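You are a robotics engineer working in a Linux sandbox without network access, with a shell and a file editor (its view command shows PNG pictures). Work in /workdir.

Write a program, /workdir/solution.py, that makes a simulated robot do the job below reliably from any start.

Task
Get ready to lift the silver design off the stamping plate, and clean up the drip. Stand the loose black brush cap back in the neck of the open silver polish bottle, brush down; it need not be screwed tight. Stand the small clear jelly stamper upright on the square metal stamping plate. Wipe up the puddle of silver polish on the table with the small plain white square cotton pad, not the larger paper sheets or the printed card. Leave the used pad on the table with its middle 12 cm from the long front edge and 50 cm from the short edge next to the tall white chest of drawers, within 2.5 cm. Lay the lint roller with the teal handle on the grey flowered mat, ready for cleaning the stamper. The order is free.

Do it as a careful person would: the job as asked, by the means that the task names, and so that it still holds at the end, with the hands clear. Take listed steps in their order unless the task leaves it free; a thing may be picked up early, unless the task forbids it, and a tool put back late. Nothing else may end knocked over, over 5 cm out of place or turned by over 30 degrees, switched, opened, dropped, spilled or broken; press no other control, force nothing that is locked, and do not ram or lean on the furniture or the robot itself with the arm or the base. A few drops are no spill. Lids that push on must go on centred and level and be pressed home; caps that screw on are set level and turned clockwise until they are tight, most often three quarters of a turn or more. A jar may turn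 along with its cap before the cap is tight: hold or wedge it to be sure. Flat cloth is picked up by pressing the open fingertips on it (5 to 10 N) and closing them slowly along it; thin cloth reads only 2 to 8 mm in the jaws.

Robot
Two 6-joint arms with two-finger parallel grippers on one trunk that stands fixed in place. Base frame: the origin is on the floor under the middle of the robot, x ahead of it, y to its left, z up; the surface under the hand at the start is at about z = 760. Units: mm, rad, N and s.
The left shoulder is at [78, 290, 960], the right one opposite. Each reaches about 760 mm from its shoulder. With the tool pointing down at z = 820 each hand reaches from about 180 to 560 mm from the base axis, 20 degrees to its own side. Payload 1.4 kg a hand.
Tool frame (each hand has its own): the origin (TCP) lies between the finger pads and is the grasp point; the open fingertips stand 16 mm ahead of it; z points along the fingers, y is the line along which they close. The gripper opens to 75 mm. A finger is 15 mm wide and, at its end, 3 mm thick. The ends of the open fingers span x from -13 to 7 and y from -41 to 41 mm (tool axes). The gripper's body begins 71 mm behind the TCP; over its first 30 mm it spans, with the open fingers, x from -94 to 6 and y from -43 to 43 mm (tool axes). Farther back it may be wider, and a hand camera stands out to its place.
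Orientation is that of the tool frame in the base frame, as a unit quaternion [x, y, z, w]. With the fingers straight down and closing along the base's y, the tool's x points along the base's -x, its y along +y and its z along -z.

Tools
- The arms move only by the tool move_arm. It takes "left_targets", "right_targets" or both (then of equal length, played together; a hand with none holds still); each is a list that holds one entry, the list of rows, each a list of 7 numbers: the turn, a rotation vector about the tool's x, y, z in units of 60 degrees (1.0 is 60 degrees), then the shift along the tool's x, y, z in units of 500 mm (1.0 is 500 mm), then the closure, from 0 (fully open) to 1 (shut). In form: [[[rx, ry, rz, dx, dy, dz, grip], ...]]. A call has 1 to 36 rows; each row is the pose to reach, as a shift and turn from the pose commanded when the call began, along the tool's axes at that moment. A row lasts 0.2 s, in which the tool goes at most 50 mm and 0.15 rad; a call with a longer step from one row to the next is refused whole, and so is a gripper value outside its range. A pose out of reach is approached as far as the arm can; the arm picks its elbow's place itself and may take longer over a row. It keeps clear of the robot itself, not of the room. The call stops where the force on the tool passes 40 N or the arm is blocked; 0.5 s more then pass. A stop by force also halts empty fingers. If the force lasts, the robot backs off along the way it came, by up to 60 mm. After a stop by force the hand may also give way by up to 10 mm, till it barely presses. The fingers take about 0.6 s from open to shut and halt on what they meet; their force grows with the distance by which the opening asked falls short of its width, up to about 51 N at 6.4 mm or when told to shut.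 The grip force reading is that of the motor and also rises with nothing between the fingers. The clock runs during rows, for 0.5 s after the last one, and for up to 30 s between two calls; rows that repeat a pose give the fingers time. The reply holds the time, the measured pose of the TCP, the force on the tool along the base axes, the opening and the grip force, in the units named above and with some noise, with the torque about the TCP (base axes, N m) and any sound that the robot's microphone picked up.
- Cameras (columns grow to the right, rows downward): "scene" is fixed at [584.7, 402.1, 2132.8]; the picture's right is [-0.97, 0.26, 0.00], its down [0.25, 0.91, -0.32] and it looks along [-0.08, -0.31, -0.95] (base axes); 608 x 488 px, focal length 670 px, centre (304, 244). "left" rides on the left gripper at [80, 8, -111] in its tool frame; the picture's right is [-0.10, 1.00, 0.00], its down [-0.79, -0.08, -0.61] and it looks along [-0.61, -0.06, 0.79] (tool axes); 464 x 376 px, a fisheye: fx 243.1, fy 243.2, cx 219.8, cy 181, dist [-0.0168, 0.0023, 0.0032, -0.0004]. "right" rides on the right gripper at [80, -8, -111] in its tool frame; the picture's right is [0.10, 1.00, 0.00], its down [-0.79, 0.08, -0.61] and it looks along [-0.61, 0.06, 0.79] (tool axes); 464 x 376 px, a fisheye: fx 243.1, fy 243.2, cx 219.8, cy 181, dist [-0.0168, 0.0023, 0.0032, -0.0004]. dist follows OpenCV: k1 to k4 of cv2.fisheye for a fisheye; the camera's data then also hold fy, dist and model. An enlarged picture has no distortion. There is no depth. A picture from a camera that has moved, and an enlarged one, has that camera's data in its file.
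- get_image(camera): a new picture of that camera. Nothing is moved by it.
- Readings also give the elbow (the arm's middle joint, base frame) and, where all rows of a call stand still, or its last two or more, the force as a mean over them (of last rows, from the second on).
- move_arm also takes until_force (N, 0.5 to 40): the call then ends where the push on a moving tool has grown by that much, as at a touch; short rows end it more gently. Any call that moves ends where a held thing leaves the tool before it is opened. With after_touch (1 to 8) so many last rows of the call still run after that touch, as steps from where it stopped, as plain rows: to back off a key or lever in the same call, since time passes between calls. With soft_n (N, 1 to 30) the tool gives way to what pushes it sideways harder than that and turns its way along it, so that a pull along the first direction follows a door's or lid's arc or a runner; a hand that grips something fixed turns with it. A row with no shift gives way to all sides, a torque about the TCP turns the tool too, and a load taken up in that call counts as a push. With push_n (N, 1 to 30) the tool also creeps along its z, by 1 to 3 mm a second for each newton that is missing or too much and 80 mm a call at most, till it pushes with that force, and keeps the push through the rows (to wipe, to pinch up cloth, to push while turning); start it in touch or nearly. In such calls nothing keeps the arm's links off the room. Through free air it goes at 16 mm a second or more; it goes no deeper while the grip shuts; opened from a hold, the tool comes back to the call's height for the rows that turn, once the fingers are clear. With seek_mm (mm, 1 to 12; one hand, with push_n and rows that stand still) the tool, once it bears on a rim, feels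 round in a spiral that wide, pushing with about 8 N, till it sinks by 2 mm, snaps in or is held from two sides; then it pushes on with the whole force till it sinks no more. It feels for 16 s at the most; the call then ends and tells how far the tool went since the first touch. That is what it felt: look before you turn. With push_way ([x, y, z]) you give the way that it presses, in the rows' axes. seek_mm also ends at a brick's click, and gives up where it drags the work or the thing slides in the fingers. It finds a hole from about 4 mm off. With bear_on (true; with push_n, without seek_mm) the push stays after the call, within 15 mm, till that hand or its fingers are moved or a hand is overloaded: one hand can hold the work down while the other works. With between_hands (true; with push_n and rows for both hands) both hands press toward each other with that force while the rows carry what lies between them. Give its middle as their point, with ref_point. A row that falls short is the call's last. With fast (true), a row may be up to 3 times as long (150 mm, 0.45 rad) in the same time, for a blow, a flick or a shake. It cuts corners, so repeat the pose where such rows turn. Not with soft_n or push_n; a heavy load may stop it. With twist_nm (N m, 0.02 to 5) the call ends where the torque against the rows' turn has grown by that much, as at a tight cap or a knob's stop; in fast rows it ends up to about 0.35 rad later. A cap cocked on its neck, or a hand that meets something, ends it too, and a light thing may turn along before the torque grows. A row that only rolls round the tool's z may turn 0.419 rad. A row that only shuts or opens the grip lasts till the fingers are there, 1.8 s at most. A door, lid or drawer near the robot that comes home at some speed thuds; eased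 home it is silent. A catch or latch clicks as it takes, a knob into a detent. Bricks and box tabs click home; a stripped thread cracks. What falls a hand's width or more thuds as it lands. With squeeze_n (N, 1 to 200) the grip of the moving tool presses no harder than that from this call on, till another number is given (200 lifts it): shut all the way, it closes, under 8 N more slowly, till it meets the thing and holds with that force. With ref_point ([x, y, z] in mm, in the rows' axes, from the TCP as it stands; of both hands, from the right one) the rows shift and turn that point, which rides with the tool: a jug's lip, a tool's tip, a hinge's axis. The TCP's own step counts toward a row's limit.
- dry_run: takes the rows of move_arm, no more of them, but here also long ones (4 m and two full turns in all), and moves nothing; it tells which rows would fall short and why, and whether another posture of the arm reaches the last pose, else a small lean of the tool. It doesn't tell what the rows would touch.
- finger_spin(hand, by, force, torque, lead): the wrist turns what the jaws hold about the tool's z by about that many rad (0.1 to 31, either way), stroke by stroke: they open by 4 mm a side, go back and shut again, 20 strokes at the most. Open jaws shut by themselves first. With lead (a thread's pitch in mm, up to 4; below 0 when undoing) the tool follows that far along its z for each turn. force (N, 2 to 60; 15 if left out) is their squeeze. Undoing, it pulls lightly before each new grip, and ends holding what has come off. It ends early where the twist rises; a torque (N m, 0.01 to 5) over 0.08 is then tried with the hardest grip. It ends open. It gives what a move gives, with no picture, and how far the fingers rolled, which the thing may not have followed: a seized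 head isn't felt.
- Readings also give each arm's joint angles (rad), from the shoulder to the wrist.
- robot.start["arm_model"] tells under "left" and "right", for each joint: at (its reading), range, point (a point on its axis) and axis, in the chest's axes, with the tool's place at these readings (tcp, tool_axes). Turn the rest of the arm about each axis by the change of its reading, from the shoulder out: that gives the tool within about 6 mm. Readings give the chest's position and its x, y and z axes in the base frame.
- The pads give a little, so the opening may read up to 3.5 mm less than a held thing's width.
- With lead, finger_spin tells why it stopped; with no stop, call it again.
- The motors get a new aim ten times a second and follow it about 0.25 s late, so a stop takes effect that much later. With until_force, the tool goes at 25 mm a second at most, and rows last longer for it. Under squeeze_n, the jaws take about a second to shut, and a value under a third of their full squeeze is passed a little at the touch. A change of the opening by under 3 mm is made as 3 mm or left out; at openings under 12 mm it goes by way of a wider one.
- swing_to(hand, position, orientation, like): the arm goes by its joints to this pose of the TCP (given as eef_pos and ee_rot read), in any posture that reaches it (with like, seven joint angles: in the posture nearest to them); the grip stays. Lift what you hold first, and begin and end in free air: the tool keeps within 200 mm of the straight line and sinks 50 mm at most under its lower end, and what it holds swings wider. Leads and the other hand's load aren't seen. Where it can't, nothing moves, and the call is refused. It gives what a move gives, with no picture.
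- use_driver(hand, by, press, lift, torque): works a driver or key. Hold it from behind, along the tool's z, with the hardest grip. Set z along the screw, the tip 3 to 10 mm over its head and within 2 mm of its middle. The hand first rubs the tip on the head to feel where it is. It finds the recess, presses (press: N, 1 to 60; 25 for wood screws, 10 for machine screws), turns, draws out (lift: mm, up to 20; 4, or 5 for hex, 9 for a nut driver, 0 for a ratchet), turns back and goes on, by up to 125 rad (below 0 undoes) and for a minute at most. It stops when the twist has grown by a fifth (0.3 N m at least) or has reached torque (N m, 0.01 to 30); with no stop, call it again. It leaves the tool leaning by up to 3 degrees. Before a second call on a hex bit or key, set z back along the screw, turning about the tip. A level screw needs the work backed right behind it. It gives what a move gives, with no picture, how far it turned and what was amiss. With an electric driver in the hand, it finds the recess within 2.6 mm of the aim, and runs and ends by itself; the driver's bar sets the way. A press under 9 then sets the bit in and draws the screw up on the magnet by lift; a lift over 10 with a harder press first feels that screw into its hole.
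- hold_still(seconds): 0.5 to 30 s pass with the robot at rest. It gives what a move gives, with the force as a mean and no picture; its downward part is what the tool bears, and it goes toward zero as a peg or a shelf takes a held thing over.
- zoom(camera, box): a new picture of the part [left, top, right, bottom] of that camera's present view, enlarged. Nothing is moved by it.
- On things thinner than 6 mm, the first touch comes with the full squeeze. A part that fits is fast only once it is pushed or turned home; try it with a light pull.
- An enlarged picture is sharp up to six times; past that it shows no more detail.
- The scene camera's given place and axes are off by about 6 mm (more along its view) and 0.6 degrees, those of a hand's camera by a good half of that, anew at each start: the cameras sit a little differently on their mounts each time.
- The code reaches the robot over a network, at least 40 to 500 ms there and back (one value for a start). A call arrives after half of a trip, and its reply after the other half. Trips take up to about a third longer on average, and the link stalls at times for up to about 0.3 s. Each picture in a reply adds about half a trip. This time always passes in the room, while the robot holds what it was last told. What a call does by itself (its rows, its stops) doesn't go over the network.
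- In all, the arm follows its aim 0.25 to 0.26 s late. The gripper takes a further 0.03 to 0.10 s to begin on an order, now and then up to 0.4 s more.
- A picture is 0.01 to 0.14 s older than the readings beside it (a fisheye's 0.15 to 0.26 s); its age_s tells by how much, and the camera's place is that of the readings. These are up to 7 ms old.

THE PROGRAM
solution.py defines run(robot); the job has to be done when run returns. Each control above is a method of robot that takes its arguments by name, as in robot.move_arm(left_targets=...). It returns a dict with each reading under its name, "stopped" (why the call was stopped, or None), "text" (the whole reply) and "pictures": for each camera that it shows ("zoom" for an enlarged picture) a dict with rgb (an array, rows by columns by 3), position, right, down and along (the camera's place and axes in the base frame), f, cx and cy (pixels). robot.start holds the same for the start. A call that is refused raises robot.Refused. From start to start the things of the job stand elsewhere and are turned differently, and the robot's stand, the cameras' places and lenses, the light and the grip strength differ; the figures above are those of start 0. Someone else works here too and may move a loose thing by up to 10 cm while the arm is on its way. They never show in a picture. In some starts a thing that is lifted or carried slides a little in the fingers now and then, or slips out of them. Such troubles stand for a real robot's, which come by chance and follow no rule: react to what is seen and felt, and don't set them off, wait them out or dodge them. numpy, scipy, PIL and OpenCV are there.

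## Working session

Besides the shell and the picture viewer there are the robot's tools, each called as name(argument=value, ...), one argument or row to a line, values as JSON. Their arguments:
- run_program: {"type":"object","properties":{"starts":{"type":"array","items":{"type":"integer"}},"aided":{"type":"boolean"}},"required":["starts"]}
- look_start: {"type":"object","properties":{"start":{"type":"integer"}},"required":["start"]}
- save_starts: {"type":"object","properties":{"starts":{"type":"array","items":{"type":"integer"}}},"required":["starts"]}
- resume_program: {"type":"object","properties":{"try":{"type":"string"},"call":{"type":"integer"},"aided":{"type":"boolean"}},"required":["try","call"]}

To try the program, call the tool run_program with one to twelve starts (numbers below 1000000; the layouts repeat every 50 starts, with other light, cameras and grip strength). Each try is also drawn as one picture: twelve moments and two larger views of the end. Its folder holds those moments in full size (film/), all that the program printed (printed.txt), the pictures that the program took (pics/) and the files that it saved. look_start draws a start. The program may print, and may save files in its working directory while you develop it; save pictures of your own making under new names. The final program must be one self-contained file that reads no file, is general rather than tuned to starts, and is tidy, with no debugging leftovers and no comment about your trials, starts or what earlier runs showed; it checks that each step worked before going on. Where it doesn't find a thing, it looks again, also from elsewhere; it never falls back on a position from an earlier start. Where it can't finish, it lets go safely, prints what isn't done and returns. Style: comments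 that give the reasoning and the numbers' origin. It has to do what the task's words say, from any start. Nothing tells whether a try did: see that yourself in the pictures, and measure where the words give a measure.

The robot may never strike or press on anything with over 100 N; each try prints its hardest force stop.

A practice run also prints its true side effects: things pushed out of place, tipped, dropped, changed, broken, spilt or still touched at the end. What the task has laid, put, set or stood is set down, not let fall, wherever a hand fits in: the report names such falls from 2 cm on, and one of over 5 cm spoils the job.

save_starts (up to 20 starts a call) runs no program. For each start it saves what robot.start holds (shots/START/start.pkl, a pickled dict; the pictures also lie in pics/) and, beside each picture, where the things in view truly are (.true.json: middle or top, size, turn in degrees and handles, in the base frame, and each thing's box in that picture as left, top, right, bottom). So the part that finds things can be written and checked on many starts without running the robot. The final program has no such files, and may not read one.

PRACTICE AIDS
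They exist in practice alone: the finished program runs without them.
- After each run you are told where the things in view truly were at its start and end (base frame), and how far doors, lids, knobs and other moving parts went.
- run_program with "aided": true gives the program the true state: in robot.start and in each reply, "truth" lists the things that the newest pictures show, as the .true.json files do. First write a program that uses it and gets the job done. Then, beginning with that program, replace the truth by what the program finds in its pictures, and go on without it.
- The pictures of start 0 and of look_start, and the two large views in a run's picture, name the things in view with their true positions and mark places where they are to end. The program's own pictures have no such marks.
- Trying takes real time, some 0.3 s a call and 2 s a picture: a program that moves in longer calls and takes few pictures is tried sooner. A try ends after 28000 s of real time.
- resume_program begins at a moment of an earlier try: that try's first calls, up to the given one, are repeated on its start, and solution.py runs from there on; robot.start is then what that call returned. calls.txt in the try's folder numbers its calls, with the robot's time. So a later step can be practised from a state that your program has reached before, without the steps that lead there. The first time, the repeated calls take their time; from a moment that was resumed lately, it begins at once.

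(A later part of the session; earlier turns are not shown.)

View /workdir/v/b.png

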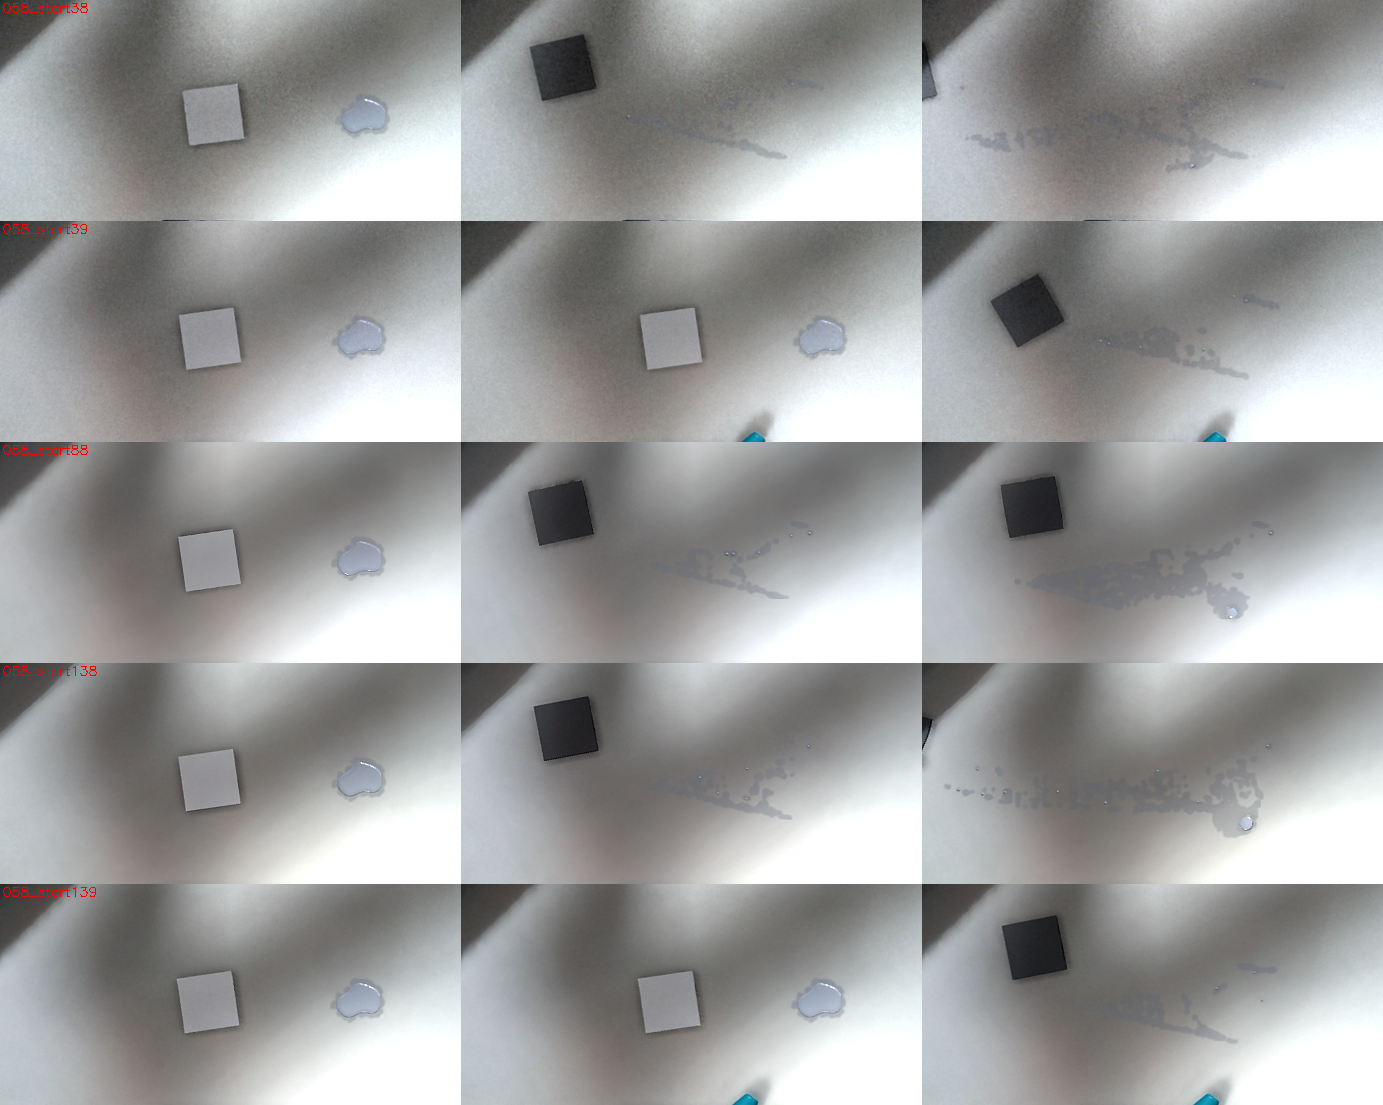

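```bash
cd /workdir && cat > t104.py <<'E'
"areas of bluish patches before and after the first wipe"
import dev,sys,numpy as np,cv2,glob,os,re
from scipy import ndimage
from multiprocessing import Pool
M=dev.load()
def one(run):
    try:
        L=open(f'runs/{run}/log.txt').read().split('\n')
        V=dev.views(run,M);mat=[v for v in V if v.tag=='mat'][0].extra['centre'];W=[v for v in V if v.tag=='wideplan']
    except Exception as e: return None
    ns=0;after=None
    for l in L:
        if 'SURVEY' in l: ns+=1
        if 'PADSLIDE' in l: after=ns;break
    if after is None or after>=len(W): return None
    out=[]
    for w in (W[after-1],W[after]):
        P=M.grid(M.at_height(mat+[-250,-60,0],760),(100,200),1.0);im=w.sample(P).astype(np.float32)
        sh=np.log(im+12);t=cv2.GaussianBlur(sh[...,2]-sh[...,0],(0,0),1.5);t-=cv2.resize(ndimage.median_filter(t[::5,::5],19),t.shape[::-1])
        g=sh.mean(2);rel=g-cv2.resize(ndimage.median_filter(g[::5,::5],19),t.shape[::-1])
        ok=np.zeros(t.shape,bool);ok[45:170,130:330]=True
        ok&=~ndimage.binary_dilation((np.abs(rel)>0.45)|(t>0.2),iterations=10)
        out.append([int(M.broad((t>th)&ok,2).sum()) for th in (0.03,0.045,0.06)])
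    return run,out,sum('PADSLIDE' in l for l in L)
runs=sorted(os.path.basename(os.path.dirname(f)) for f in glob.glob('runs/05[0-8]_*/views.pkl'))
with Pool(4) as p:
    R=[r for r in p.map(one,runs) if r]
for r in R:
    if r[1][1][0]>40 or r[1][0][2]<400 or r[0].startswith('058'): print(*r)
print(len(R),np.percentile([r[1][0] for r in R],[0,10,50],axis=0))
E
python t104.py
```

```text
051_start14 [[1166, 650, 89], [158, 96, 22]] 2
051_start15 [[880, 719, 571], [173, 102, 37]] 2
051_start17 [[1134, 825, 399], [1058, 775, 416]] 4
051_start18 [[1089, 768, 641], [174, 72, 22]] 2
051_start21 [[1217, 1004, 839], [153, 89, 22]] 2
052_start14 [[1102, 623, 265], [183, 120, 27]] 2
052_start17 [[1172, 913, 403], [153, 0, 0]] 3
052_start27 [[918, 494, 113], [183, 115, 73]] 2
052_start28 [[1147, 976, 813], [55, 22, 0]] 1
053_start23 [[1126, 1003, 840], [246, 150, 101]] 1
053_start25 [[1087, 858, 241], [31, 0, 0]] 1
053_start26 [[1460, 1031, 893], [76, 0, 0]] 1
053_start28 [[1238, 1054, 888], [60, 0, 0]] 1
053_start29 [[1332, 1045, 915], [80, 32, 0]] 1
053_start78 [[1001, 852, 629], [158, 74, 32]] 1
054_start50 [[1199, 1062, 928], [121, 0, 0]] 2
054_start52 [[1214, 958, 372], [0, 0, 0]] 1
054_start54 [[1090, 923, 520], [297, 205, 17]] 2
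054_start55 [[1099, 972, 820], [54, 0, 0]] 1
054_start56 [[1294, 994, 514], [120, 66, 26]] 1
054_start57 [[895, 684, 552], [211, 59, 22]] 2
054_start58 [[980, 490, 102], [135, 79, 32]] 1
055_start62 [[1129, 987, 837], [42, 17, 0]] 2
055_start63 [[1470, 1002, 852], [136, 83, 44]] 2
055_start65 [[935, 604, 147], [71, 39, 0]] 1
055_start68 [[879, 626, 533], [237, 0, 0]] 2
055_start69 [[1183, 867, 233], [179, 95, 50]] 2
055_start70 [[1104, 959, 802], [317, 239, 157]] 2
055_start71 [[1424, 996, 557], [105, 59, 27]] 2
058_start138 [[1302, 1003, 860], [159, 0, 0]] 6
058_start139 [[1431, 1151, 987], [43, 0, 0]] 2
058_start38 [[1294, 1122, 949], [61, 0, 0]] 5
058_start39 [[1271, 1102, 857], [17, 0, 0]] 2
058_start88 [[1486, 1116, 956], [17, 0, 0]] 2
058_start89 [[1141, 927, 784], [0, 0, 0]] 1
48 [[ 879.   490.    89. ]
 [ 944.1  642.8  238.6]
 [1154.   995.   829. ]]
```

```bash
cd /workdir && cat > e1.py <<'E'
from ed import *
sub('f_survey.py','''    def bare_mat(self):
        """A function that tells how far points lie inside the part of the mat on which nothing is."""''','''    def bare_mat(self, without):
        """A function that tells how far points lie inside the part of the mat on which nothing else is."""''')
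sub('f_survey.py','things = self.obstacles(ROLLER)','things = self.obstacles(without)')
sub('f_survey.py','''        Silver is hardly darker than the table, but bluer by about 8 per cent, also in a shadow.
''','''        Silver is hardly darker than the table, but bluer by about 8 per cent, also in a shadow.
        The film that wiping leaves is bluer by 4 at the most.
''')
sub('f_survey.py','''            if patch.sum() > 40 and max(patch.shape) < 120 and plain.mean() > 0.95 and tint[around][patch].max() < 0.2:
''','''            blue = tint[around][patch]
            if (blue > 0.045).sum() > 40 and blue.max() < 0.2 and max(patch.shape) < 120 and plain.mean() > 0.95:
''')
sub('g_errand.py','room = self.survey.bare_mat()(points)','room = self.survey.bare_mat(ROLLER)(points)')
sub('g_errand.py','''        """By its widest part, which is above its middle, so that it hangs upright."""
        azimuth, lean = combinations(np.radians(np.arange(0, 360, 7.5)), np.radians(np.arange(-50, 61, 5.0)))
        return np.tile(801 * UP, (len(lean), 1)), leaning(azimuth, lean), lean ** 2
''','''        """By its widest part, which is above its middle, so that it hangs upright."""
        return upright_grips(801.0)
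''')
sub('g_errand.py','''class StamperErrand(Errand):''','''def upright_grips(z):
    """Grips round a standing thing at a height. Leaning, and with the pads' ends, the hand reaches farther."""
    azimuth, lean, short = combinations(np.radians(np.arange(0, 360, 7.5)), np.radians(np.arange(-47.5, 63, 5)),
                                        [0.0, 6.0, 11.0])
    R = leaning(azimuth, lean)
    return z * UP - short[:, None] * R[..., 2], R, lean ** 2 + (short / 9) ** 2


class BottleErrand(Errand):
    """Moves the bottle, open or capped, without turning it; wish gives a cost for places on the mat."""

    OPENING, SQUEEZE, WIDTH = 48.0, 20, (21, 31)
    BALLS = np.array([(0, 0, z, radius) for z, radius in ((775, 15), (787, 15), (806, 10), (826, 10))], float)

    def __init__(self, arms, survey, shape, wish):
        self.SHAPE, self.wish = shape, wish
        super().__init__(arms, survey)

    def grips(self, arm):
        return upright_grips(782.0)

    def goals(self):
        places = grid(at_height(self.survey.mat.centre, 0), MAT_HALF, 4.0, self.survey.mat.yaw).reshape(-1, 3)
        room = self.survey.bare_mat(self.SHAPE)(places) - self.SHAPE.radius
        cost = np.where(room > 5, self.wish(places[:, :2]) + 3 * np.exp(-room / 20), np.inf)
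        best = np.argsort(cost)[:400]
        return places[best], turn(2, np.zeros(len(best))), cost[best]


class StamperErrand(Errand):''')
sub('g_errand.py','''np.radians(np.arange(55, 136, 5)), np.radians(np.arange(-20, 21, 10)))''','''np.radians(np.arange(40, 151, 5)), np.radians(np.arange(-30, 31, 10)))''')
sub('h_job.py','''        slide = PadSlide(self.arms, self.survey, [lane + stroke for stroke in strokes])
''','''        strokes.sort(key=lambda stroke: self.robot_stand[0](np.array(stroke[1])) < 70)  # there it hides the pad
        slide = PadSlide(self.arms, self.survey, [lane + stroke for stroke in strokes])
''')
E
python e1.py && cat > t105.py <<'E'
import dev,sys,pickle,numpy as np,time
np.set_printoptions(precision=2,suppress=True,linewidth=160)
M=dev.load()
def tell(E,*a):
    t=time.time()
    try: e=E(*a)
    except M.Trouble as x: print('  ',x);return
    arm=e.arm;p,R=M.compose(M.frame(e.x),e.grip);q,sp=arm.solve(p,R);g=M.compose(e.goal,e.grip);q2,sp2=arm.solve(*g)
    print('  ',E.__name__,arm.side,'cost %.1f'%e.cost,'grip',e.grip[0],'lean %d'%np.degrees(np.arccos(-R[2,2])),'spare %d %d'%(sp,sp2),'q',q,'goal',e.goal[0],'%.0fs'%(time.time()-t))
    return e
for run in sys.argv[1:]:
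    j=M.Job(dev.Replay(run)); S=M.Survey(j.mat,j.robot_stand,{},[])
    print(run)
    tell(M.StamperErrand,j.arms,S);tell(M.RollerErrand,j.arms,S)
    sh=j.arms[0].shoulder[:2];home=S[M.BOTTLE].copy()
    e=tell(M.BottleErrand,j.arms,S,M.BOTTLE,lambda p:(np.maximum(np.linalg.norm(p-sh,axis=1)-540,0)/10)**2+np.linalg.norm(p-home,axis=1)/100)
    S.places[M.BOTTLE]=e.goal[0][:2]
    tell(M.CapErrand,j.arms,S)
    S.places[M.CAPPED]=S.places.pop(M.BOTTLE);S.places.pop(M.CAP)
    tell(M.StamperErrand,j.arms,S)
    e=tell(M.BottleErrand,j.arms,S,M.CAPPED,lambda p:(np.linalg.norm(p-home,axis=1)/5)**2)
    S.places[M.CAPPED]=e.goal[0][:2]
    tell(M.StamperErrand,j.arms,S)
    S.places[M.STAMPER]=S[M.PLATE][:2]
    tell(M.RollerErrand,j.arms,S)
E
for r in 38 39 88 89 138 139; do python t105.py 058_start$r > /tmp/o$r.txt 2>&1 & done; wait; cat /tmp/o{38,39,88,89,138,139}.txt
```

```text
058_start38
   StamperErrand left cost 4.5 grip [ -9.01  -3.73 806.08] lean 62 spare 29 11 q [ 0.43  1.24  0.93 -0.13  1.62  0.11] goal [530.54 413.54   1.  ] 0s
   RollerErrand left cost 6.0 grip [-42.     4.75 791.22] lean 44 spare 13 19 q [-0.01  1.29  0.71  0.34  1.59 -0.7 ] goal [467.2  304.89   1.  ] 3s
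   BottleErrand left cost 2.4 grip [  0.   0. 782.] lean 47 spare 31 41 q [0.48 1.19 0.95 0.16 1.56 0.06] goal [455.61 333.07   0.  ] 5s
   CapErrand right cost 0.5 grip [-12.42  -1.58 782.01] lean 38 spare 31 48 q [0.36 1.15 0.94 0.48 1.85 0.64] goal [-116.61  848.3   818.2 ] 2s
   StamperErrand left cost 4.5 grip [ -9.01  -3.73 806.08] lean 62 spare 29 11 q [ 0.43  1.24  0.93 -0.13  1.62  0.11] goal [530.54 413.54   1.  ] 1s
   BottleErrand left cost 1.7 grip [  0.   0. 782.] lean 47 spare 41 33 q [0.7  1.14 1.06 0.12 1.71 0.21] goal [441.34 449.29   0.  ] 5s
   StamperErrand left cost 5.8 grip [ -9.76   0.   806.08] lean 62 spare 17 8 q [ 0.34  1.31  0.77 -0.    1.2  -0.13] goal [530.54 413.54   1.  ] 0s
   RollerErrand left cost 6.0 grip [-42.     4.75 791.22] lean 44 spare 13 19 q [-0.01  1.29  0.71  0.34  1.59 -0.7 ] goal [467.2  304.89   1.  ] 5s
058_start39
   neither arm can take the stamper to its place
   RollerErrand left cost 6.8 grip [-42.    -0.29 784.65] lean 41 spare 80 32 q [-0.2   0.91  1.38  0.63  0.87 -1.43] goal [473.08 271.94   1.  ] 9s
   BottleErrand right cost 2.6 grip [  0.   0. 782.] lean 47 spare 20 127 q [0.46 1.27 0.8  0.29 1.6  0.07] goal [469.07 327.94   0.  ] 4s
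   CapErrand right cost 0.6 grip [-12.42  -1.58 782.01] lean 38 spare 27 44 q [0.37 1.18 0.9  0.52 1.88 0.68] goal [-103.15  843.17  818.2 ] 1s
   neither arm can take the stamper to its place
   BottleErrand right cost 1.8 grip [  0.   0. 782.] lean 47 spare 127 19 q [ 0.37  0.84  1.67 -0.15  1.53  0.01] goal [465.07 443.94   0.  ] 5s
   neither arm can take the stamper to its place
   RollerErrand left cost 6.8 grip [-42.    -0.29 784.65] lean 41 spare 80 32 q [-0.2   0.91  1.38  0.63  0.87 -1.43] goal [473.08 271.94   1.  ] 4s
058_start88
   StamperErrand left cost 6.2 grip [ -9.01  -3.73 806.08] lean 62 spare 31 11 q [ 0.43  1.24  0.94 -0.13  1.6   0.09] goal [533.32 412.54   1.  ] 0s
   RollerErrand left cost 5.6 grip [-42.     4.75 791.22] lean 44 spare 17 18 q [-0.02  1.27  0.77  0.32  1.59 -0.7 ] goal [471.6 310.3   1. ] 5s
   BottleErrand left cost 2.4 grip [  0.   0. 782.] lean 47 spare 32 41 q [0.48 1.19 0.95 0.17 1.54 0.05] goal [459.55 330.27   0.  ] 7s
   CapErrand right cost 0.5 grip [-12.42  -1.58 782.01] lean 38 spare 32 52 q [0.36 1.15 0.95 0.48 1.85 0.65] goal [-112.67  845.5   818.2 ] 1s
   StamperErrand left cost 6.2 grip [ -9.01  -3.73 806.08] lean 62 spare 31 11 q [ 0.43  1.24  0.94 -0.13  1.6   0.09] goal [533.32 412.54   1.  ] 0s
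   BottleErrand left cost 1.9 grip [  0.   0. 782.] lean 47 spare 41 30 q [0.69 1.14 1.05 0.12 1.7  0.19] goal [447.29 446.24   0.  ] 7s
   StamperErrand left cost 7.1 grip [ -9.76   0.   806.08] lean 62 spare 18 9 q [ 0.34  1.31  0.78  0.    1.18 -0.14] goal [533.32 412.54   1.  ] 0s
   RollerErrand left cost 5.6 grip [-42.     4.75 791.22] lean 44 spare 17 18 q [-0.02  1.27  0.77  0.32  1.59 -0.7 ] goal [471.6 310.3   1. ] 4s
058_start89
   neither arm can take the stamper to its place
   RollerErrand left cost 6.8 grip [-42.    -0.29 784.65] lean 41 spare 82 30 q [-0.2   0.9   1.39  0.61  0.86 -1.44] goal [461.23 286.96   1.  ] 9s
   BottleErrand right cost 2.6 grip [  0.   0. 782.] lean 47 spare 20 131 q [0.46 1.27 0.8  0.29 1.61 0.08] goal [456.87 330.92   0.  ] 4s
   CapErrand right cost 0.6 grip [-12.42  -1.58 782.01] lean 38 spare 27 37 q [0.37 1.18 0.89 0.52 1.88 0.69] goal [-141.53  815.5   818.2 ] 1s
   neither arm can take the stamper to its place
   BottleErrand right cost 1.8 grip [  0.   0. 782.] lean 47 spare 131 19 q [ 0.37  0.83  1.69 -0.16  1.54  0.02] goal [451.9  450.89   0.  ] 6s
   neither arm can take the stamper to its place
   RollerErrand left cost 6.8 grip [-42.    -0.29 784.65] lean 41 spare 82 30 q [-0.2   0.9   1.39  0.61  0.86 -1.44] goal [461.23 286.96   1.  ] 4s
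058_start138
   StamperErrand left cost 4.8 grip [ -9.01  -3.73 806.08] lean 62 spare 31 11 q [ 0.43  1.23  0.95 -0.13  1.61  0.09] goal [537.3  410.32   1.  ] 0s
   RollerErrand left cost 5.7 grip [-42.     4.75 791.22] lean 44 spare 16 17 q [-0.02  1.27  0.76  0.33  1.59 -0.71] goal [475.72 308.52   1.  ] 3s
   BottleErrand left cost 2.4 grip [  0.   0. 782.] lean 47 spare 30 36 q [0.5  1.19 0.94 0.18 1.66 0.15] goal [463.69 328.51   0.  ] 7s
   CapErrand right cost 0.5 grip [-12.42  -1.58 782.01] lean 38 spare 32 51 q [0.36 1.15 0.95 0.47 1.85 0.67] goal [-108.53  843.74  818.2 ] 1s
   StamperErrand left cost 4.8 grip [ -9.01  -3.73 806.08] lean 62 spare 31 11 q [ 0.43  1.23  0.95 -0.13  1.61  0.09] goal [537.3  410.32   1.  ] 0s
   BottleErrand left cost 1.8 grip [  0.   0. 782.] lean 47 spare 40 33 q [0.69 1.14 1.04 0.13 1.7  0.19] goal [447.53 444.48   0.  ] 7s
   StamperErrand left cost 6.0 grip [ -9.76   0.   806.08] lean 62 spare 18 8 q [ 0.34  1.31  0.79  0.    1.18 -0.15] goal [537.3  410.32   1.  ] 0s
   RollerErrand left cost 5.8 grip [-42.     4.75 791.22] lean 44 spare 16 18 q [-0.02  1.27  0.76  0.33  1.59 -0.71] goal [475.73 300.52   1.  ] 5s
058_start139
   neither arm can take the stamper to its place
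   RollerErrand left cost 6.8 grip [-42.    -0.29 784.65] lean 41 spare 82 30 q [-0.2   0.89  1.4   0.62  0.86 -1.44] goal [472.86 271.43   1.  ] 9s
   BottleErrand right cost 2.7 grip [  0.   0. 782.] lean 47 spare 20 126 q [0.46 1.27 0.8  0.29 1.6  0.07] goal [468.53 327.41   0.  ] 4s
   CapErrand right cost 0.6 grip [-12.42  -1.58 782.01] lean 38 spare 27 45 q [0.37 1.18 0.9  0.52 1.88 0.68] goal [-103.69  842.64  818.2 ] 0s
   neither arm can take the stamper to its place
   BottleErrand right cost 1.9 grip [  0.   0. 782.] lean 47 spare 126 19 q [ 0.37  0.84  1.67 -0.14  1.53  0.01] goal [463.85 443.39   0.  ] 7s
   neither arm can take the stamper to its place
   RollerErrand left cost 6.8 grip [-42.    -0.29 784.65] lean 41 spare 82 30 q [-0.2   0.89  1.4   0.62  0.86 -1.44] goal [472.86 271.43   1.  ] 6s
```

```bash
cd /workdir && cat > t106.py <<'E'
import dev,sys,pickle,numpy as np,time
np.set_printoptions(precision=2,suppress=True,linewidth=160)
M=dev.load()
for run in sys.argv[1:]:
    j=M.Job(dev.Replay(run)); S=M.Survey(j.mat,j.robot_stand,{},[])
    S.places.pop(M.CAP);x=S[M.STAMPER]
    for arm in j.arms:
        print(run,arm.side,'errors',arm.errors,'dist',np.linalg.norm(x-arm.shoulder[:2]-arm.errors[6:8]).round())
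        p,R,c=M.upright_grips(801.);P,RR=M.compose(M.frame(x),(p,R));q,sp=arm.solve(P,RR);sp2=arm.solve(M.raised(arm,P,45),RR)[1]
        room=np.minimum(q-M.LOW,M.HIGH-q).min(-1);balls=M.hand_shape(arm,50)
        for k in np.argsort(-np.where(room>0.02,sp,-99))[:5]:
            g=lambda ob,b=balls: M.clearance(b,P[k:k+1],RR[k:k+1],ob)[0]
            print('   az %.0f lean %.1f short %.0f spare %.1f %.1f  table %.1f bottle %.1f others %.1f'%(np.degrees(np.arctan2(R[k,1,2],R[k,0,2])),np.degrees(np.arccos(-R[k,2,2])),np.linalg.norm(p[k]-[0,0,801]),sp[k],sp2[k],g([M.TABLE],balls[balls[:,2]<-20]),g(M.BOTTLE.blocks(S[M.BOTTLE])),g([b for s in S.stands for b in M.NAIL_STAND.blocks(s)]+S.clutter)))
E
for r in 39 89; do python t106.py 058_start$r > /tmp/o$r.txt 2>&1 & done; wait; cat /tmp/o{39,89}.txt
```

```text
058_start39 right errors [  0.    -0.02   0.01  -0.04   0.03  -0.02  -7.69 -11.77  -3.49  -0.     0.  ] dist 736.0
   az 68 lean 62.5 short 11 spare 2.7 9.2  table 4.2 bottle 21.2 others 36.8
   az 75 lean 62.5 short 11 spare 1.2 7.6  table 4.2 bottle 16.0 others 39.9
   az 60 lean 62.5 short 11 spare 1.1 7.6  table 4.2 bottle 20.5 others 31.6
   az 68 lean 62.5 short 6 spare -1.5 5.1  table 1.9 bottle 20.4 others 32.4
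   az 75 lean 62.5 short 6 spare -3.1 3.6  table 1.9 bottle 16.5 others 35.2
058_start39 left errors [  0.    -0.01  -0.01  -0.03   0.03   0.01  -4.89 -14.42  -0.37   0.    -0.  ] dist 749.0
   az 22 lean 62.5 short 11 spare -10.1 -3.1  table 3.7 bottle 20.8 others 27.4
   az 15 lean 62.5 short 11 spare -10.7 -3.7  table 3.7 bottle 20.8 others 28.4
   az 30 lean 62.5 short 11 spare -12.7 -5.7  table 3.7 bottle 23.1 others 25.6
   az 7 lean 62.5 short 11 spare -14.5 -7.5  table 3.7 bottle 17.0 others 25.3
   az 22 lean 62.5 short 6 spare -14.5 -7.3  table 1.4 bottle 21.0 others 27.4
058_start89 right errors [  0.02  -0.02   0.01  -0.04   0.03  -0.02 -11.17  -7.67  -2.41   0.     0.  ] dist 735.0
   az 68 lean 62.5 short 11 spare 2.9 9.3  table 4.2 bottle 21.2 others 36.6
   az 75 lean 62.5 short 11 spare 1.8 8.1  table 4.2 bottle 16.4 others 39.6
   az 60 lean 62.5 short 11 spare 1.1 7.4  table 4.2 bottle 20.7 others 31.3
   az 68 lean 62.5 short 6 spare -1.1 5.3  table 1.9 bottle 20.5 others 32.2
   az 75 lean 62.5 short 6 spare -2.3 4.2  table 1.9 bottle 16.7 others 34.9
058_start89 left errors [  0.     0.    -0.01  -0.03   0.03   0.02 -16.32 -10.67   1.25   0.    -0.  ] dist 748.0
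   az 22 lean 62.5 short 11 spare -9.4 -2.3  table 0.6 bottle 20.8 others 27.7
   az 15 lean 62.5 short 11 spare -10.2 -3.0  table 0.6 bottle 21.0 others 28.3
   az 30 lean 62.5 short 11 spare -11.9 -4.7  table 0.6 bottle 23.2 others 25.7
   az 22 lean 62.5 short 6 spare -13.9 -6.5  table -1.7 bottle 21.0 others 27.9
   az 7 lean 62.5 short 11 spare -14.2 -7.0  table 0.6 bottle 16.9 others 25.0
```

```bash
cd /workdir && cat > e2.py <<'E'
from ed import *
sub('g_errand.py','''    """Grips round a standing thing at a height. Leaning, and with the pads' ends, the hand reaches farther."""
    azimuth, lean, short = combinations(np.radians(np.arange(0, 360, 7.5)), np.radians(np.arange(-47.5, 63, 5)),
                                        [0.0, 6.0, 11.0])
    R = leaning(azimuth, lean)
    return z * UP - short[:, None] * R[..., 2], R, lean ** 2 + (short / 9) ** 2
''','''    """Grips round a standing thing at a height.

    The hand reaches farthest with the pads' ends, and leaning till its camera is just over the mat.
    """
    azimuth, lean, short = combinations(np.radians(np.arange(0, 360, 7.5)), np.radians(np.r_[-50:60:5, 60:67:2]),
                                        [0.0, 7.0, 11.0, 14.0])
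    R = leaning(azimuth, lean)
    return z * UP - short[:, None] * (R[..., 2] - UP / 5), R, lean ** 2 + (short / 8) ** 2
''')
sub('g_errand.py','''            best = np.argsort(cost)[:min(np.isfinite(cost).sum(), 120)]
''','''            best = np.argsort(cost)[:min(np.isfinite(cost).sum(), 400000 // max(len(self.targets[2]), 400))]
''')
sub('h_job.py','''    def cap_is_in(self):''','''    def look(self):
        stands = self.survey.stands if self.survey else []
        self.survey = thrice(lambda: Survey(self.mat, self.robot_stand, self.left, stands))

    def cap_is_in(self):''')
sub('h_job.py','''            stands = self.survey.stands if self.survey else []
            self.survey = thrice(lambda: Survey(self.mat, self.robot_stand, self.left, stands))
            undone''','''            self.look()
            undone''')
sub('h_job.py','''    def put_cap_in(self):
        apart = self.survey[CAP] is not None and self.survey[BOTTLE] is not None
        if self.lean is None or apart:
            self.need(CAP, BOTTLE)
            action = CapErrand(self.arms, self.survey)
''','''    def plan_cap(self):
        """An arm holds the cap upright no farther than 626 mm from its shoulder, and needs room to correct.

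        A bottle that stands farther off is first fetched toward the arm that is nearer to the cap.
        """
        self.need(CAP, BOTTLE)
        place = self.survey[BOTTLE]
        with contextlib.suppress(Trouble):
            action = CapErrand(self.arms, self.survey)
            if action.arm.range(place) < 595:
                return action
        arm = min(self.arms, key=lambda arm: arm.range(self.survey[CAP]))
        if arm.range(place) > 560:
            fetch = BottleErrand(self.arms, self.survey, BOTTLE, lambda x: np.maximum(arm.range(x) - 540, 0) ** 2 / 100)
            self.bottle_home = place if self.bottle_home is None else self.bottle_home
            self.perform(fetch)
            self.look()
            self.need(CAP, BOTTLE)
        return CapErrand(self.arms, self.survey)

    def put_cap_in(self):
        apart = self.survey[CAP] is not None and self.survey[BOTTLE] is not None
        if self.lean is None or apart:
            action = self.plan_cap()
''')
sub('h_job.py','''    def stamper_stands(self):''','''    def bottle_is_back(self):
        """A bottle that was fetched stays till it has its cap."""
        return (self.bottle_home is None or not self.cap_is_in()
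                or np.linalg.norm(self.survey[CAPPED] - self.bottle_home) < 25)

    def put_bottle_back(self):
        action = BottleErrand(self.arms, self.survey, CAPPED, lambda x: ((x - self.bottle_home) ** 2).sum(-1) / 25)
        self.perform(action)
        self.left[CAPPED] = action.goal[0][:2]

    def stamper_stands(self):''')
sub('h_job.py','''                 "stand the stamper on the plate"''','''                 "put the bottle back where it stood": (self.bottle_is_back, self.put_bottle_back),
                 "stand the stamper on the plate"''')
sub('h_job.py','self.survey = self.pad_goal = self.lean = None','self.survey = self.pad_goal = self.lean = self.bottle_home = None')
sub('g_errand.py','''        cost = np.where(room > 5, self.wish(places[:, :2]) + 3 * np.exp(-room / 20), np.inf)
''','''        way = np.linalg.norm(places[:, :2] - self.x, axis=1)
        cost = np.where(room > 5, self.wish(places[:, :2]) + way / 100 + 3 * np.exp(-room / 20), np.inf)
''')
sub('c_arm.py','''    def links(self, q):''','''    def range(self, x):
        """The level distance of places from the shoulder."""
        return np.linalg.norm(x[..., :2] - self.shoulder[:2], axis=-1)

    def links(self, q):''')
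sub('h_job.py','if not 180 < np.linalg.norm((p - arm.shoulder)[:2]) < 560:','if not 180 < arm.range(p) < 560:')
E
python e2.py && python lint.py; cat devrun.py | head -120; for r in 38 39 88 89 138 139; do python t105.py 058_start$r > /tmp/o$r.txt 2>&1 & done; wait; cat /tmp/o{38,39,88,89,138,139}.txt | grep -v "Bottle\|CapE" | awk 'NR%6==1||NR%6==5||NR%6==0' | cut -c1-190
```

```text
local blocks x 887
local judge plan 931
local judge x 931
local lines eye 999
local find expected 1088
local misleading turns 1389
local grips arm 1504
local grips arm 1520
local grips arm 1580
2134 lines []
"""development wrapper: the sources plus logging"""
import sys,time,traceback; sys.path.insert(0,'/workdir')
import dev,numpy as np
M=dev.load();np.set_printoptions(precision=1,suppress=True,linewidth=200)
LOG=open('log.txt','w');ST={}
def log(*a): print(f"[{ST['r'].n if 'r' in ST else 0}]",*a,file=LOG,flush=True)
def wrap(owner,name,after=None,before=None):
    f=getattr(owner,name)
    def g(*a,**k):
        if before: before(*a,**k)
        r=f(*a,**k)
        if after: after(r,*a,**k)
        return r
    setattr(owner,name,g)
def fit_after(r,shape,view,x,reach,edges=None):
    if edges is None and view.C[2]<1500:
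        log('   fit',shape.name,'moved',r[0][:2]-x[:2],np.degrees(r[0][2:]-x[2:]),f'score {r[1]:.2f} reach {reach} camz {view.C[2]:.0f}');dev.keep('fit',view,name=shape.name,x0=x,x=r[0],score=r[1],n=ST['r'].n,reach=reach)
wrap(M.Shape,'fit',fit_after)
def seek_before(S,shape,plan): pass
def survey_after(r,S,mat,*a):
    c=mat.centre;log('SURVEY',' | '.join(f"{k.name[4:]} {np.r_[v[:2]-c[:2],np.degrees(v[2:])]}" for k,v in S.places.items()),'stands',len(S.stands),'puddles',[len(p) for p in S.puddles(S.wide)],'scores',ST.pop('sc',''))
    for v in mat.views: dev.keep('mat',v,centre=c,yaw=mat.yaw,n=ST['r'].n)
    dev.keep('wideplan',S.wide.view,n=ST['r'].n)
wrap(M.Survey,'__init__',survey_after)
def find_after(r,shape,plan,*a):
    if r: ST['sc']=ST.get('sc','')+f" {shape.name.split()[-1] if shape is not M.CAPPED else 'capped'} "+'/'.join(f'{s:.2f}' for x,s in [r[0]]+[q for q in r if np.linalg.norm(q[0][:2]-r[0][0][:2])>20][:1])
wrap(M.Shape,'find',find_after);wrap(M.Roller,'find',find_after)
def errand_after(r,e,arms,survey):
    R=M.compose(e.goal,e.grip)[1];log('ERRAND',e.SHAPE.name,e.arm.side,f'cost {e.cost:.1f} lean at place {np.degrees(np.arccos(-R[2,2])):.0f}','grip',e.grip[0],'goal',e.goal[0]-survey.mat.centre,f'{np.degrees(np.arctan2(e.goal[1][1,0],e.goal[1][0,0])):.0f}')
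wrap(M.Errand,'__init__',errand_after)
wrap(M.PadSlide,'__init__',lambda r,e,*a:log('PADSLIDE',e.arm.side,f'cost {e.cost:.1f}',np.array(e.stops)))
def settle_before(a,*x): ST['n0']=ST['r'].n
wrap(M.Arm,'settle',lambda r,a,p,*x:log(f'  settle x{(ST["r"].n-ST["n0"])//3} z {p[2]:.0f}',a.pose()[0]-p),settle_before)
wrap(M.Arm,'approach',lambda r,a,p,R:log(f'  approach z {p[2]:.0f}',a.pose()[0]-p,f'{np.degrees(np.linalg.norm(M.rotvec(a.pose()[1]@R.T))):.1f}deg'))
wrap(M.Arm,'locate',lambda r,a:r is None and log('   no locate at',a.pose()[0]))
wrap(M.Arm,'find_fingers',lambda r,a:r or log('no fingers'))
wrap(M.Arm,'jaws',lambda r,a,o,**k:log('  jaws',o,r))
wrap(M.Errand,'travel',lambda r,e,b:log('  travelled, height',round(e.arm.pose()[0][2]-M.compose(e.base,e.grip)[0][2]),'w',e.arm.width()))
def truth_of(e):
    T=[t for t in ST['r'].last.get('truth') or [] if 'centre' in t];c=e.arm.mat.centre;o=''
    for t in T:
        if t['name']=='flowered work mat': ST['off']=np.r_[c[:2]-t['centre'][:2],0]
    return {t['name']:t for t in sorted(T,key=lambda t:t['centre'][1])}
def grip_before(e,*o): ST['g']=e.grip
def grip_after(view,e,*o):
    p,R=ST['g'];q,Q=e.grip;a=M.rotvec(R.T@Q)[1];log('   grip slip',Q.T@(p-q),f'{np.degrees(a):.1f} q {ST.get("q",0):.2f} w {e.arm.width()}')
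    dev.keep('grip',view,name=e.SHAPE.name,taken=ST['g'],grip=e.grip,mount=e.arm.mount,n=ST['r'].n,x=e.x,bottle=getattr(e,'bottle',None),truth=truth_of(e),pose=e.arm.pose())
wrap(M.Errand,'look_at_grip',grip_after,grip_before)
wrap(M,'search',lambda r,*a:ST.update(q=r[1]))
def cap_truth(e):
    T=truth_of(e)
    if 'polish brush cap' in T and 'silver stamping polish' in T:
        L=[t for t in ST['r'].last['truth'] if t['name']=='polish brush cap' and 'centre' in t];b=T['silver stamping polish'];c=min(L,key=lambda t:np.linalg.norm(np.subtract(t['centre'],b['centre'])))
        return f"true {M.turn(2,e.arm.facing)@(np.array(c['centre'])-[*b['centre'][:2],0])} tilt {c['tilt']} bottle {b['centre']}"
    return ''
def steer_after(r,e,s,h,*b):
    d=e.where(32)-e.where(31);log(f'  steer s {s:.0f} h {h:.0f} miss',r,f'tilt {np.degrees(np.arccos(-d[2])):.1f} | mid',e.where(30.5)+[0,0,808.5],cap_truth(e))
wrap(M.CapErrand,'steer',steer_after)
wrap(M.CapErrand,'hover',lambda r,e,s,*b:log(f' HOVER {s:.0f} after {(ST["r"].n-ST["n0"])//3} at',e.where(s),cap_truth(e)),settle_before)
wrap(M.CapErrand,'look_at_lean',lambda r,e:log(f' LEAN {e.lean} q {ST["q"]:.2f}',cap_truth(e)))
wrap(M.CapPinch,'__init__',lambda r,e,*a:log('CAPPINCH',e.arm.side,f'cost {e.cost:.1f}',e.lean))
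wrap(M.PadSlide,'press',lambda r,e:log('  pressed',e.arm.pose()[0]-e.over(0)[0]))
wrap(M.PadSlide,'slide',lambda r,e,stop,w:log('  slid, pad off',e.x[:2]-stop,'hand off pad',e.arm.pose()[0]-e.over(0)[0],'F',e.arm.reply[e.arm.side+'_contact_force']))
wrap(M.PadSlide,'clings',lambda r,e,p:log('  clings',r,'lift',e.arm.camera().C-p.C))
def edge_after(r,view,start,out,*a):
    log('  edge',start,out,r);view.C[2]<1500 and dev.keep('edge',view)
wrap(M,'table_edge',edge_after)
def goal_after(r,j):
    d=j.mat.local(M.at_height(r,761))-[-298,-250];log('PAD GOAL error',d);ST['goal']=d
wrap(M.Job,'find_pad_goal',lambda r,j:'goal' in ST or goal_after(r,j))
import json;OPT=json.load(open('/workdir/opts.json'))
M.Job.TRIES=OPT.get('tries',2)
for k in OPT.get('skip',[]): setattr(M.Job,k,lambda j:True)
if OPT.get('force'):
    hov=M.CapErrand.hover
    def forced(e,s,off=0.0):
        if s==M.CAP_LENGTH and 'forced' not in ST:
            ST['forced']=1;hov(e,s);off=OPT['force']*M.heading(float(e.bottle[0]*7.3))[:2];log('FORCED',off);e.steer(s,3,off);e.steer(s,3,off);return
        return hov(e,s,off)
    M.CapErrand.hover=forced
M.print=lambda *a:(log(*a),print(*a))
def run(robot):
    robot=ST['r']=dev.Rec(robot);t=time.time()
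    try: M.run(robot)
    except Exception: log(traceback.format_exc());print(traceback.format_exc()[-900:])
    print('calls',robot.n,'time',robot.last.get('time'),f'real {time.time()-t:.0f}s','goal err',ST.get('goal'))
058_start38
   StamperErrand left cost 5.7 grip [ -9.89   0.   808.02] lean 64 spare 21 12 q [ 0.34  1.29  0.83 -0.06  1.19 -0.12] goal [530.54 413.54   1.  ] 0s
   RollerErrand left cost 6.0 grip [-42.     4.75 791.22] lean 44 spare 13 19 q [-0.01  1.29  0.71  0.34  1.59 -0.7 ] goal [467.2  304.89   1.  ] 2s
058_start39
   neither arm can take the stamper to its place
   RollerErrand left cost 5.2 grip [-42.    -2.3  789.31] lean 27 spare 114 10 q [-0.25  0.83  1.61  0.37  1.22  1.63] goal [473.08 295.94   1.  ] 8s
058_start88
   StamperErrand left cost 6.2 grip [ -9.71   0.   808.36] lean 62 spare 17 7 q [ 0.34  1.31  0.76  0.03  1.18 -0.15] goal [533.32 412.54   1.  ] 1s
   RollerErrand left cost 5.7 grip [-42.     4.75 791.22] lean 44 spare 17 19 q [-0.02  1.27  0.77  0.32  1.59 -0.7 ] goal [471.62 302.3    1.  ] 4s
058_start89
   neither arm can take the stamper to its place
   RollerErrand left cost 5.2 grip [-42.    -2.3  789.31] lean 27 spare 116 10 q [-0.25  0.83  1.62  0.36  1.21  1.62] goal [461.1  302.96   1.  ] 4s
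058_start138
   StamperErrand left cost 6.1 grip [ -9.71   0.   808.36] lean 62 spare 17 6 q [ 0.34  1.31  0.77  0.03  1.18 -0.15] goal [537.3  410.32   1.  ] 1s
   RollerErrand left cost 5.8 grip [-42.     4.75 791.22] lean 44 spare 16 18 q [-0.02  1.27  0.76  0.33  1.59 -0.71] goal [475.73 300.52   1.  ] 4s
058_start139
   neither arm can take the stamper to its place
   RollerErrand left cost 5.4 grip [-42.    -2.3  789.31] lean 27 spare 117 9 q [-0.25  0.82  1.63  0.36  1.21  1.62] goal [472.72 295.43   1.  ] 7s
```

```bash
cd /workdir && cat > t106.py <<'E'
import dev,sys,pickle,numpy as np,time
np.set_printoptions(precision=2,suppress=True,linewidth=160)
M=dev.load()
for run in sys.argv[1:]:
    j=M.Job(dev.Replay(run)); S=M.Survey(j.mat,j.robot_stand,{},[])
    S.places.pop(M.CAP);x=S[M.STAMPER];S.places[M.CAPPED]=S.places.pop(M.BOTTLE)
    for arm in j.arms[:1]:
        p,R,c=M.upright_grips(801.);P,RR=M.compose(M.frame(x),(p,R));q,sp=arm.solve(P,RR)
        st=M.stretch(arm,P,RR);balls=M.hand_shape(arm,50);ok=np.flatnonzero(np.isfinite(st))
        cr=M.crowding(arm,P[ok],RR[ok],50,S.obstacles(M.STAMPER))
        for k,c in list(zip(ok,cr))[:14]:
            g=lambda ob,b=balls: M.clearance(b,P[k:k+1],RR[k:k+1],ob)[0]
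            print('   az %.0f lean %.1f z %.0f spare %.1f crowd %.1f table %.1f bottle %.1f others %.1f'%(np.degrees(np.arctan2(R[k,1,2],R[k,0,2])),np.degrees(np.arccos(-R[k,2,2])),p[k,2],sp[k],c,g([M.TABLE],balls[balls[:,2]<-20]),g(M.CAPPED.blocks(S[M.CAPPED])),g([b for s in S.stands for b in M.NAIL_STAND.blocks(s)]+S.clutter)))
E
python t106.py 058_start39
```

```text
   az 53 lean 66.0 z 809 spare 7.4 crowd inf table -1.4 bottle -2.9 others 28.3
   az 60 lean 64.0 z 810 spare 7.5 crowd inf table 4.2 bottle -1.2 others 33.9
   az 60 lean 66.0 z 805 spare 6.2 crowd inf table -5.7 bottle -6.1 others 29.7
   az 60 lean 66.0 z 808 spare 9.8 crowd inf table -3.3 bottle -5.6 others 31.4
   az 60 lean 66.0 z 809 spare 12.5 crowd inf table -1.4 bottle -3.8 others 32.9
   az 68 lean 64.0 z 808 spare 6.5 crowd inf table 2.2 bottle -3.1 others 37.4
   az 68 lean 64.0 z 810 spare 9.2 crowd inf table 4.2 bottle -1.2 others 38.7
   az 68 lean 66.0 z 805 spare 7.8 crowd inf table -5.7 bottle -7.0 others 34.2
   az 68 lean 66.0 z 808 spare 11.4 crowd inf table -3.3 bottle -5.6 others 36.9
   az 68 lean 66.0 z 809 spare 14.2 crowd inf table -1.4 bottle -3.8 others 38.2
   az 75 lean 64.0 z 810 spare 7.5 crowd inf table 4.2 bottle -1.2 others 40.0
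   az 75 lean 66.0 z 805 spare 6.2 crowd inf table -5.7 bottle -8.1 others 36.9
   az 75 lean 66.0 z 808 spare 9.8 crowd inf table -3.3 bottle -5.6 others 40.0
   az 75 lean 66.0 z 809 spare 12.5 crowd inf table -1.4 bottle -3.8 others 40.0
```

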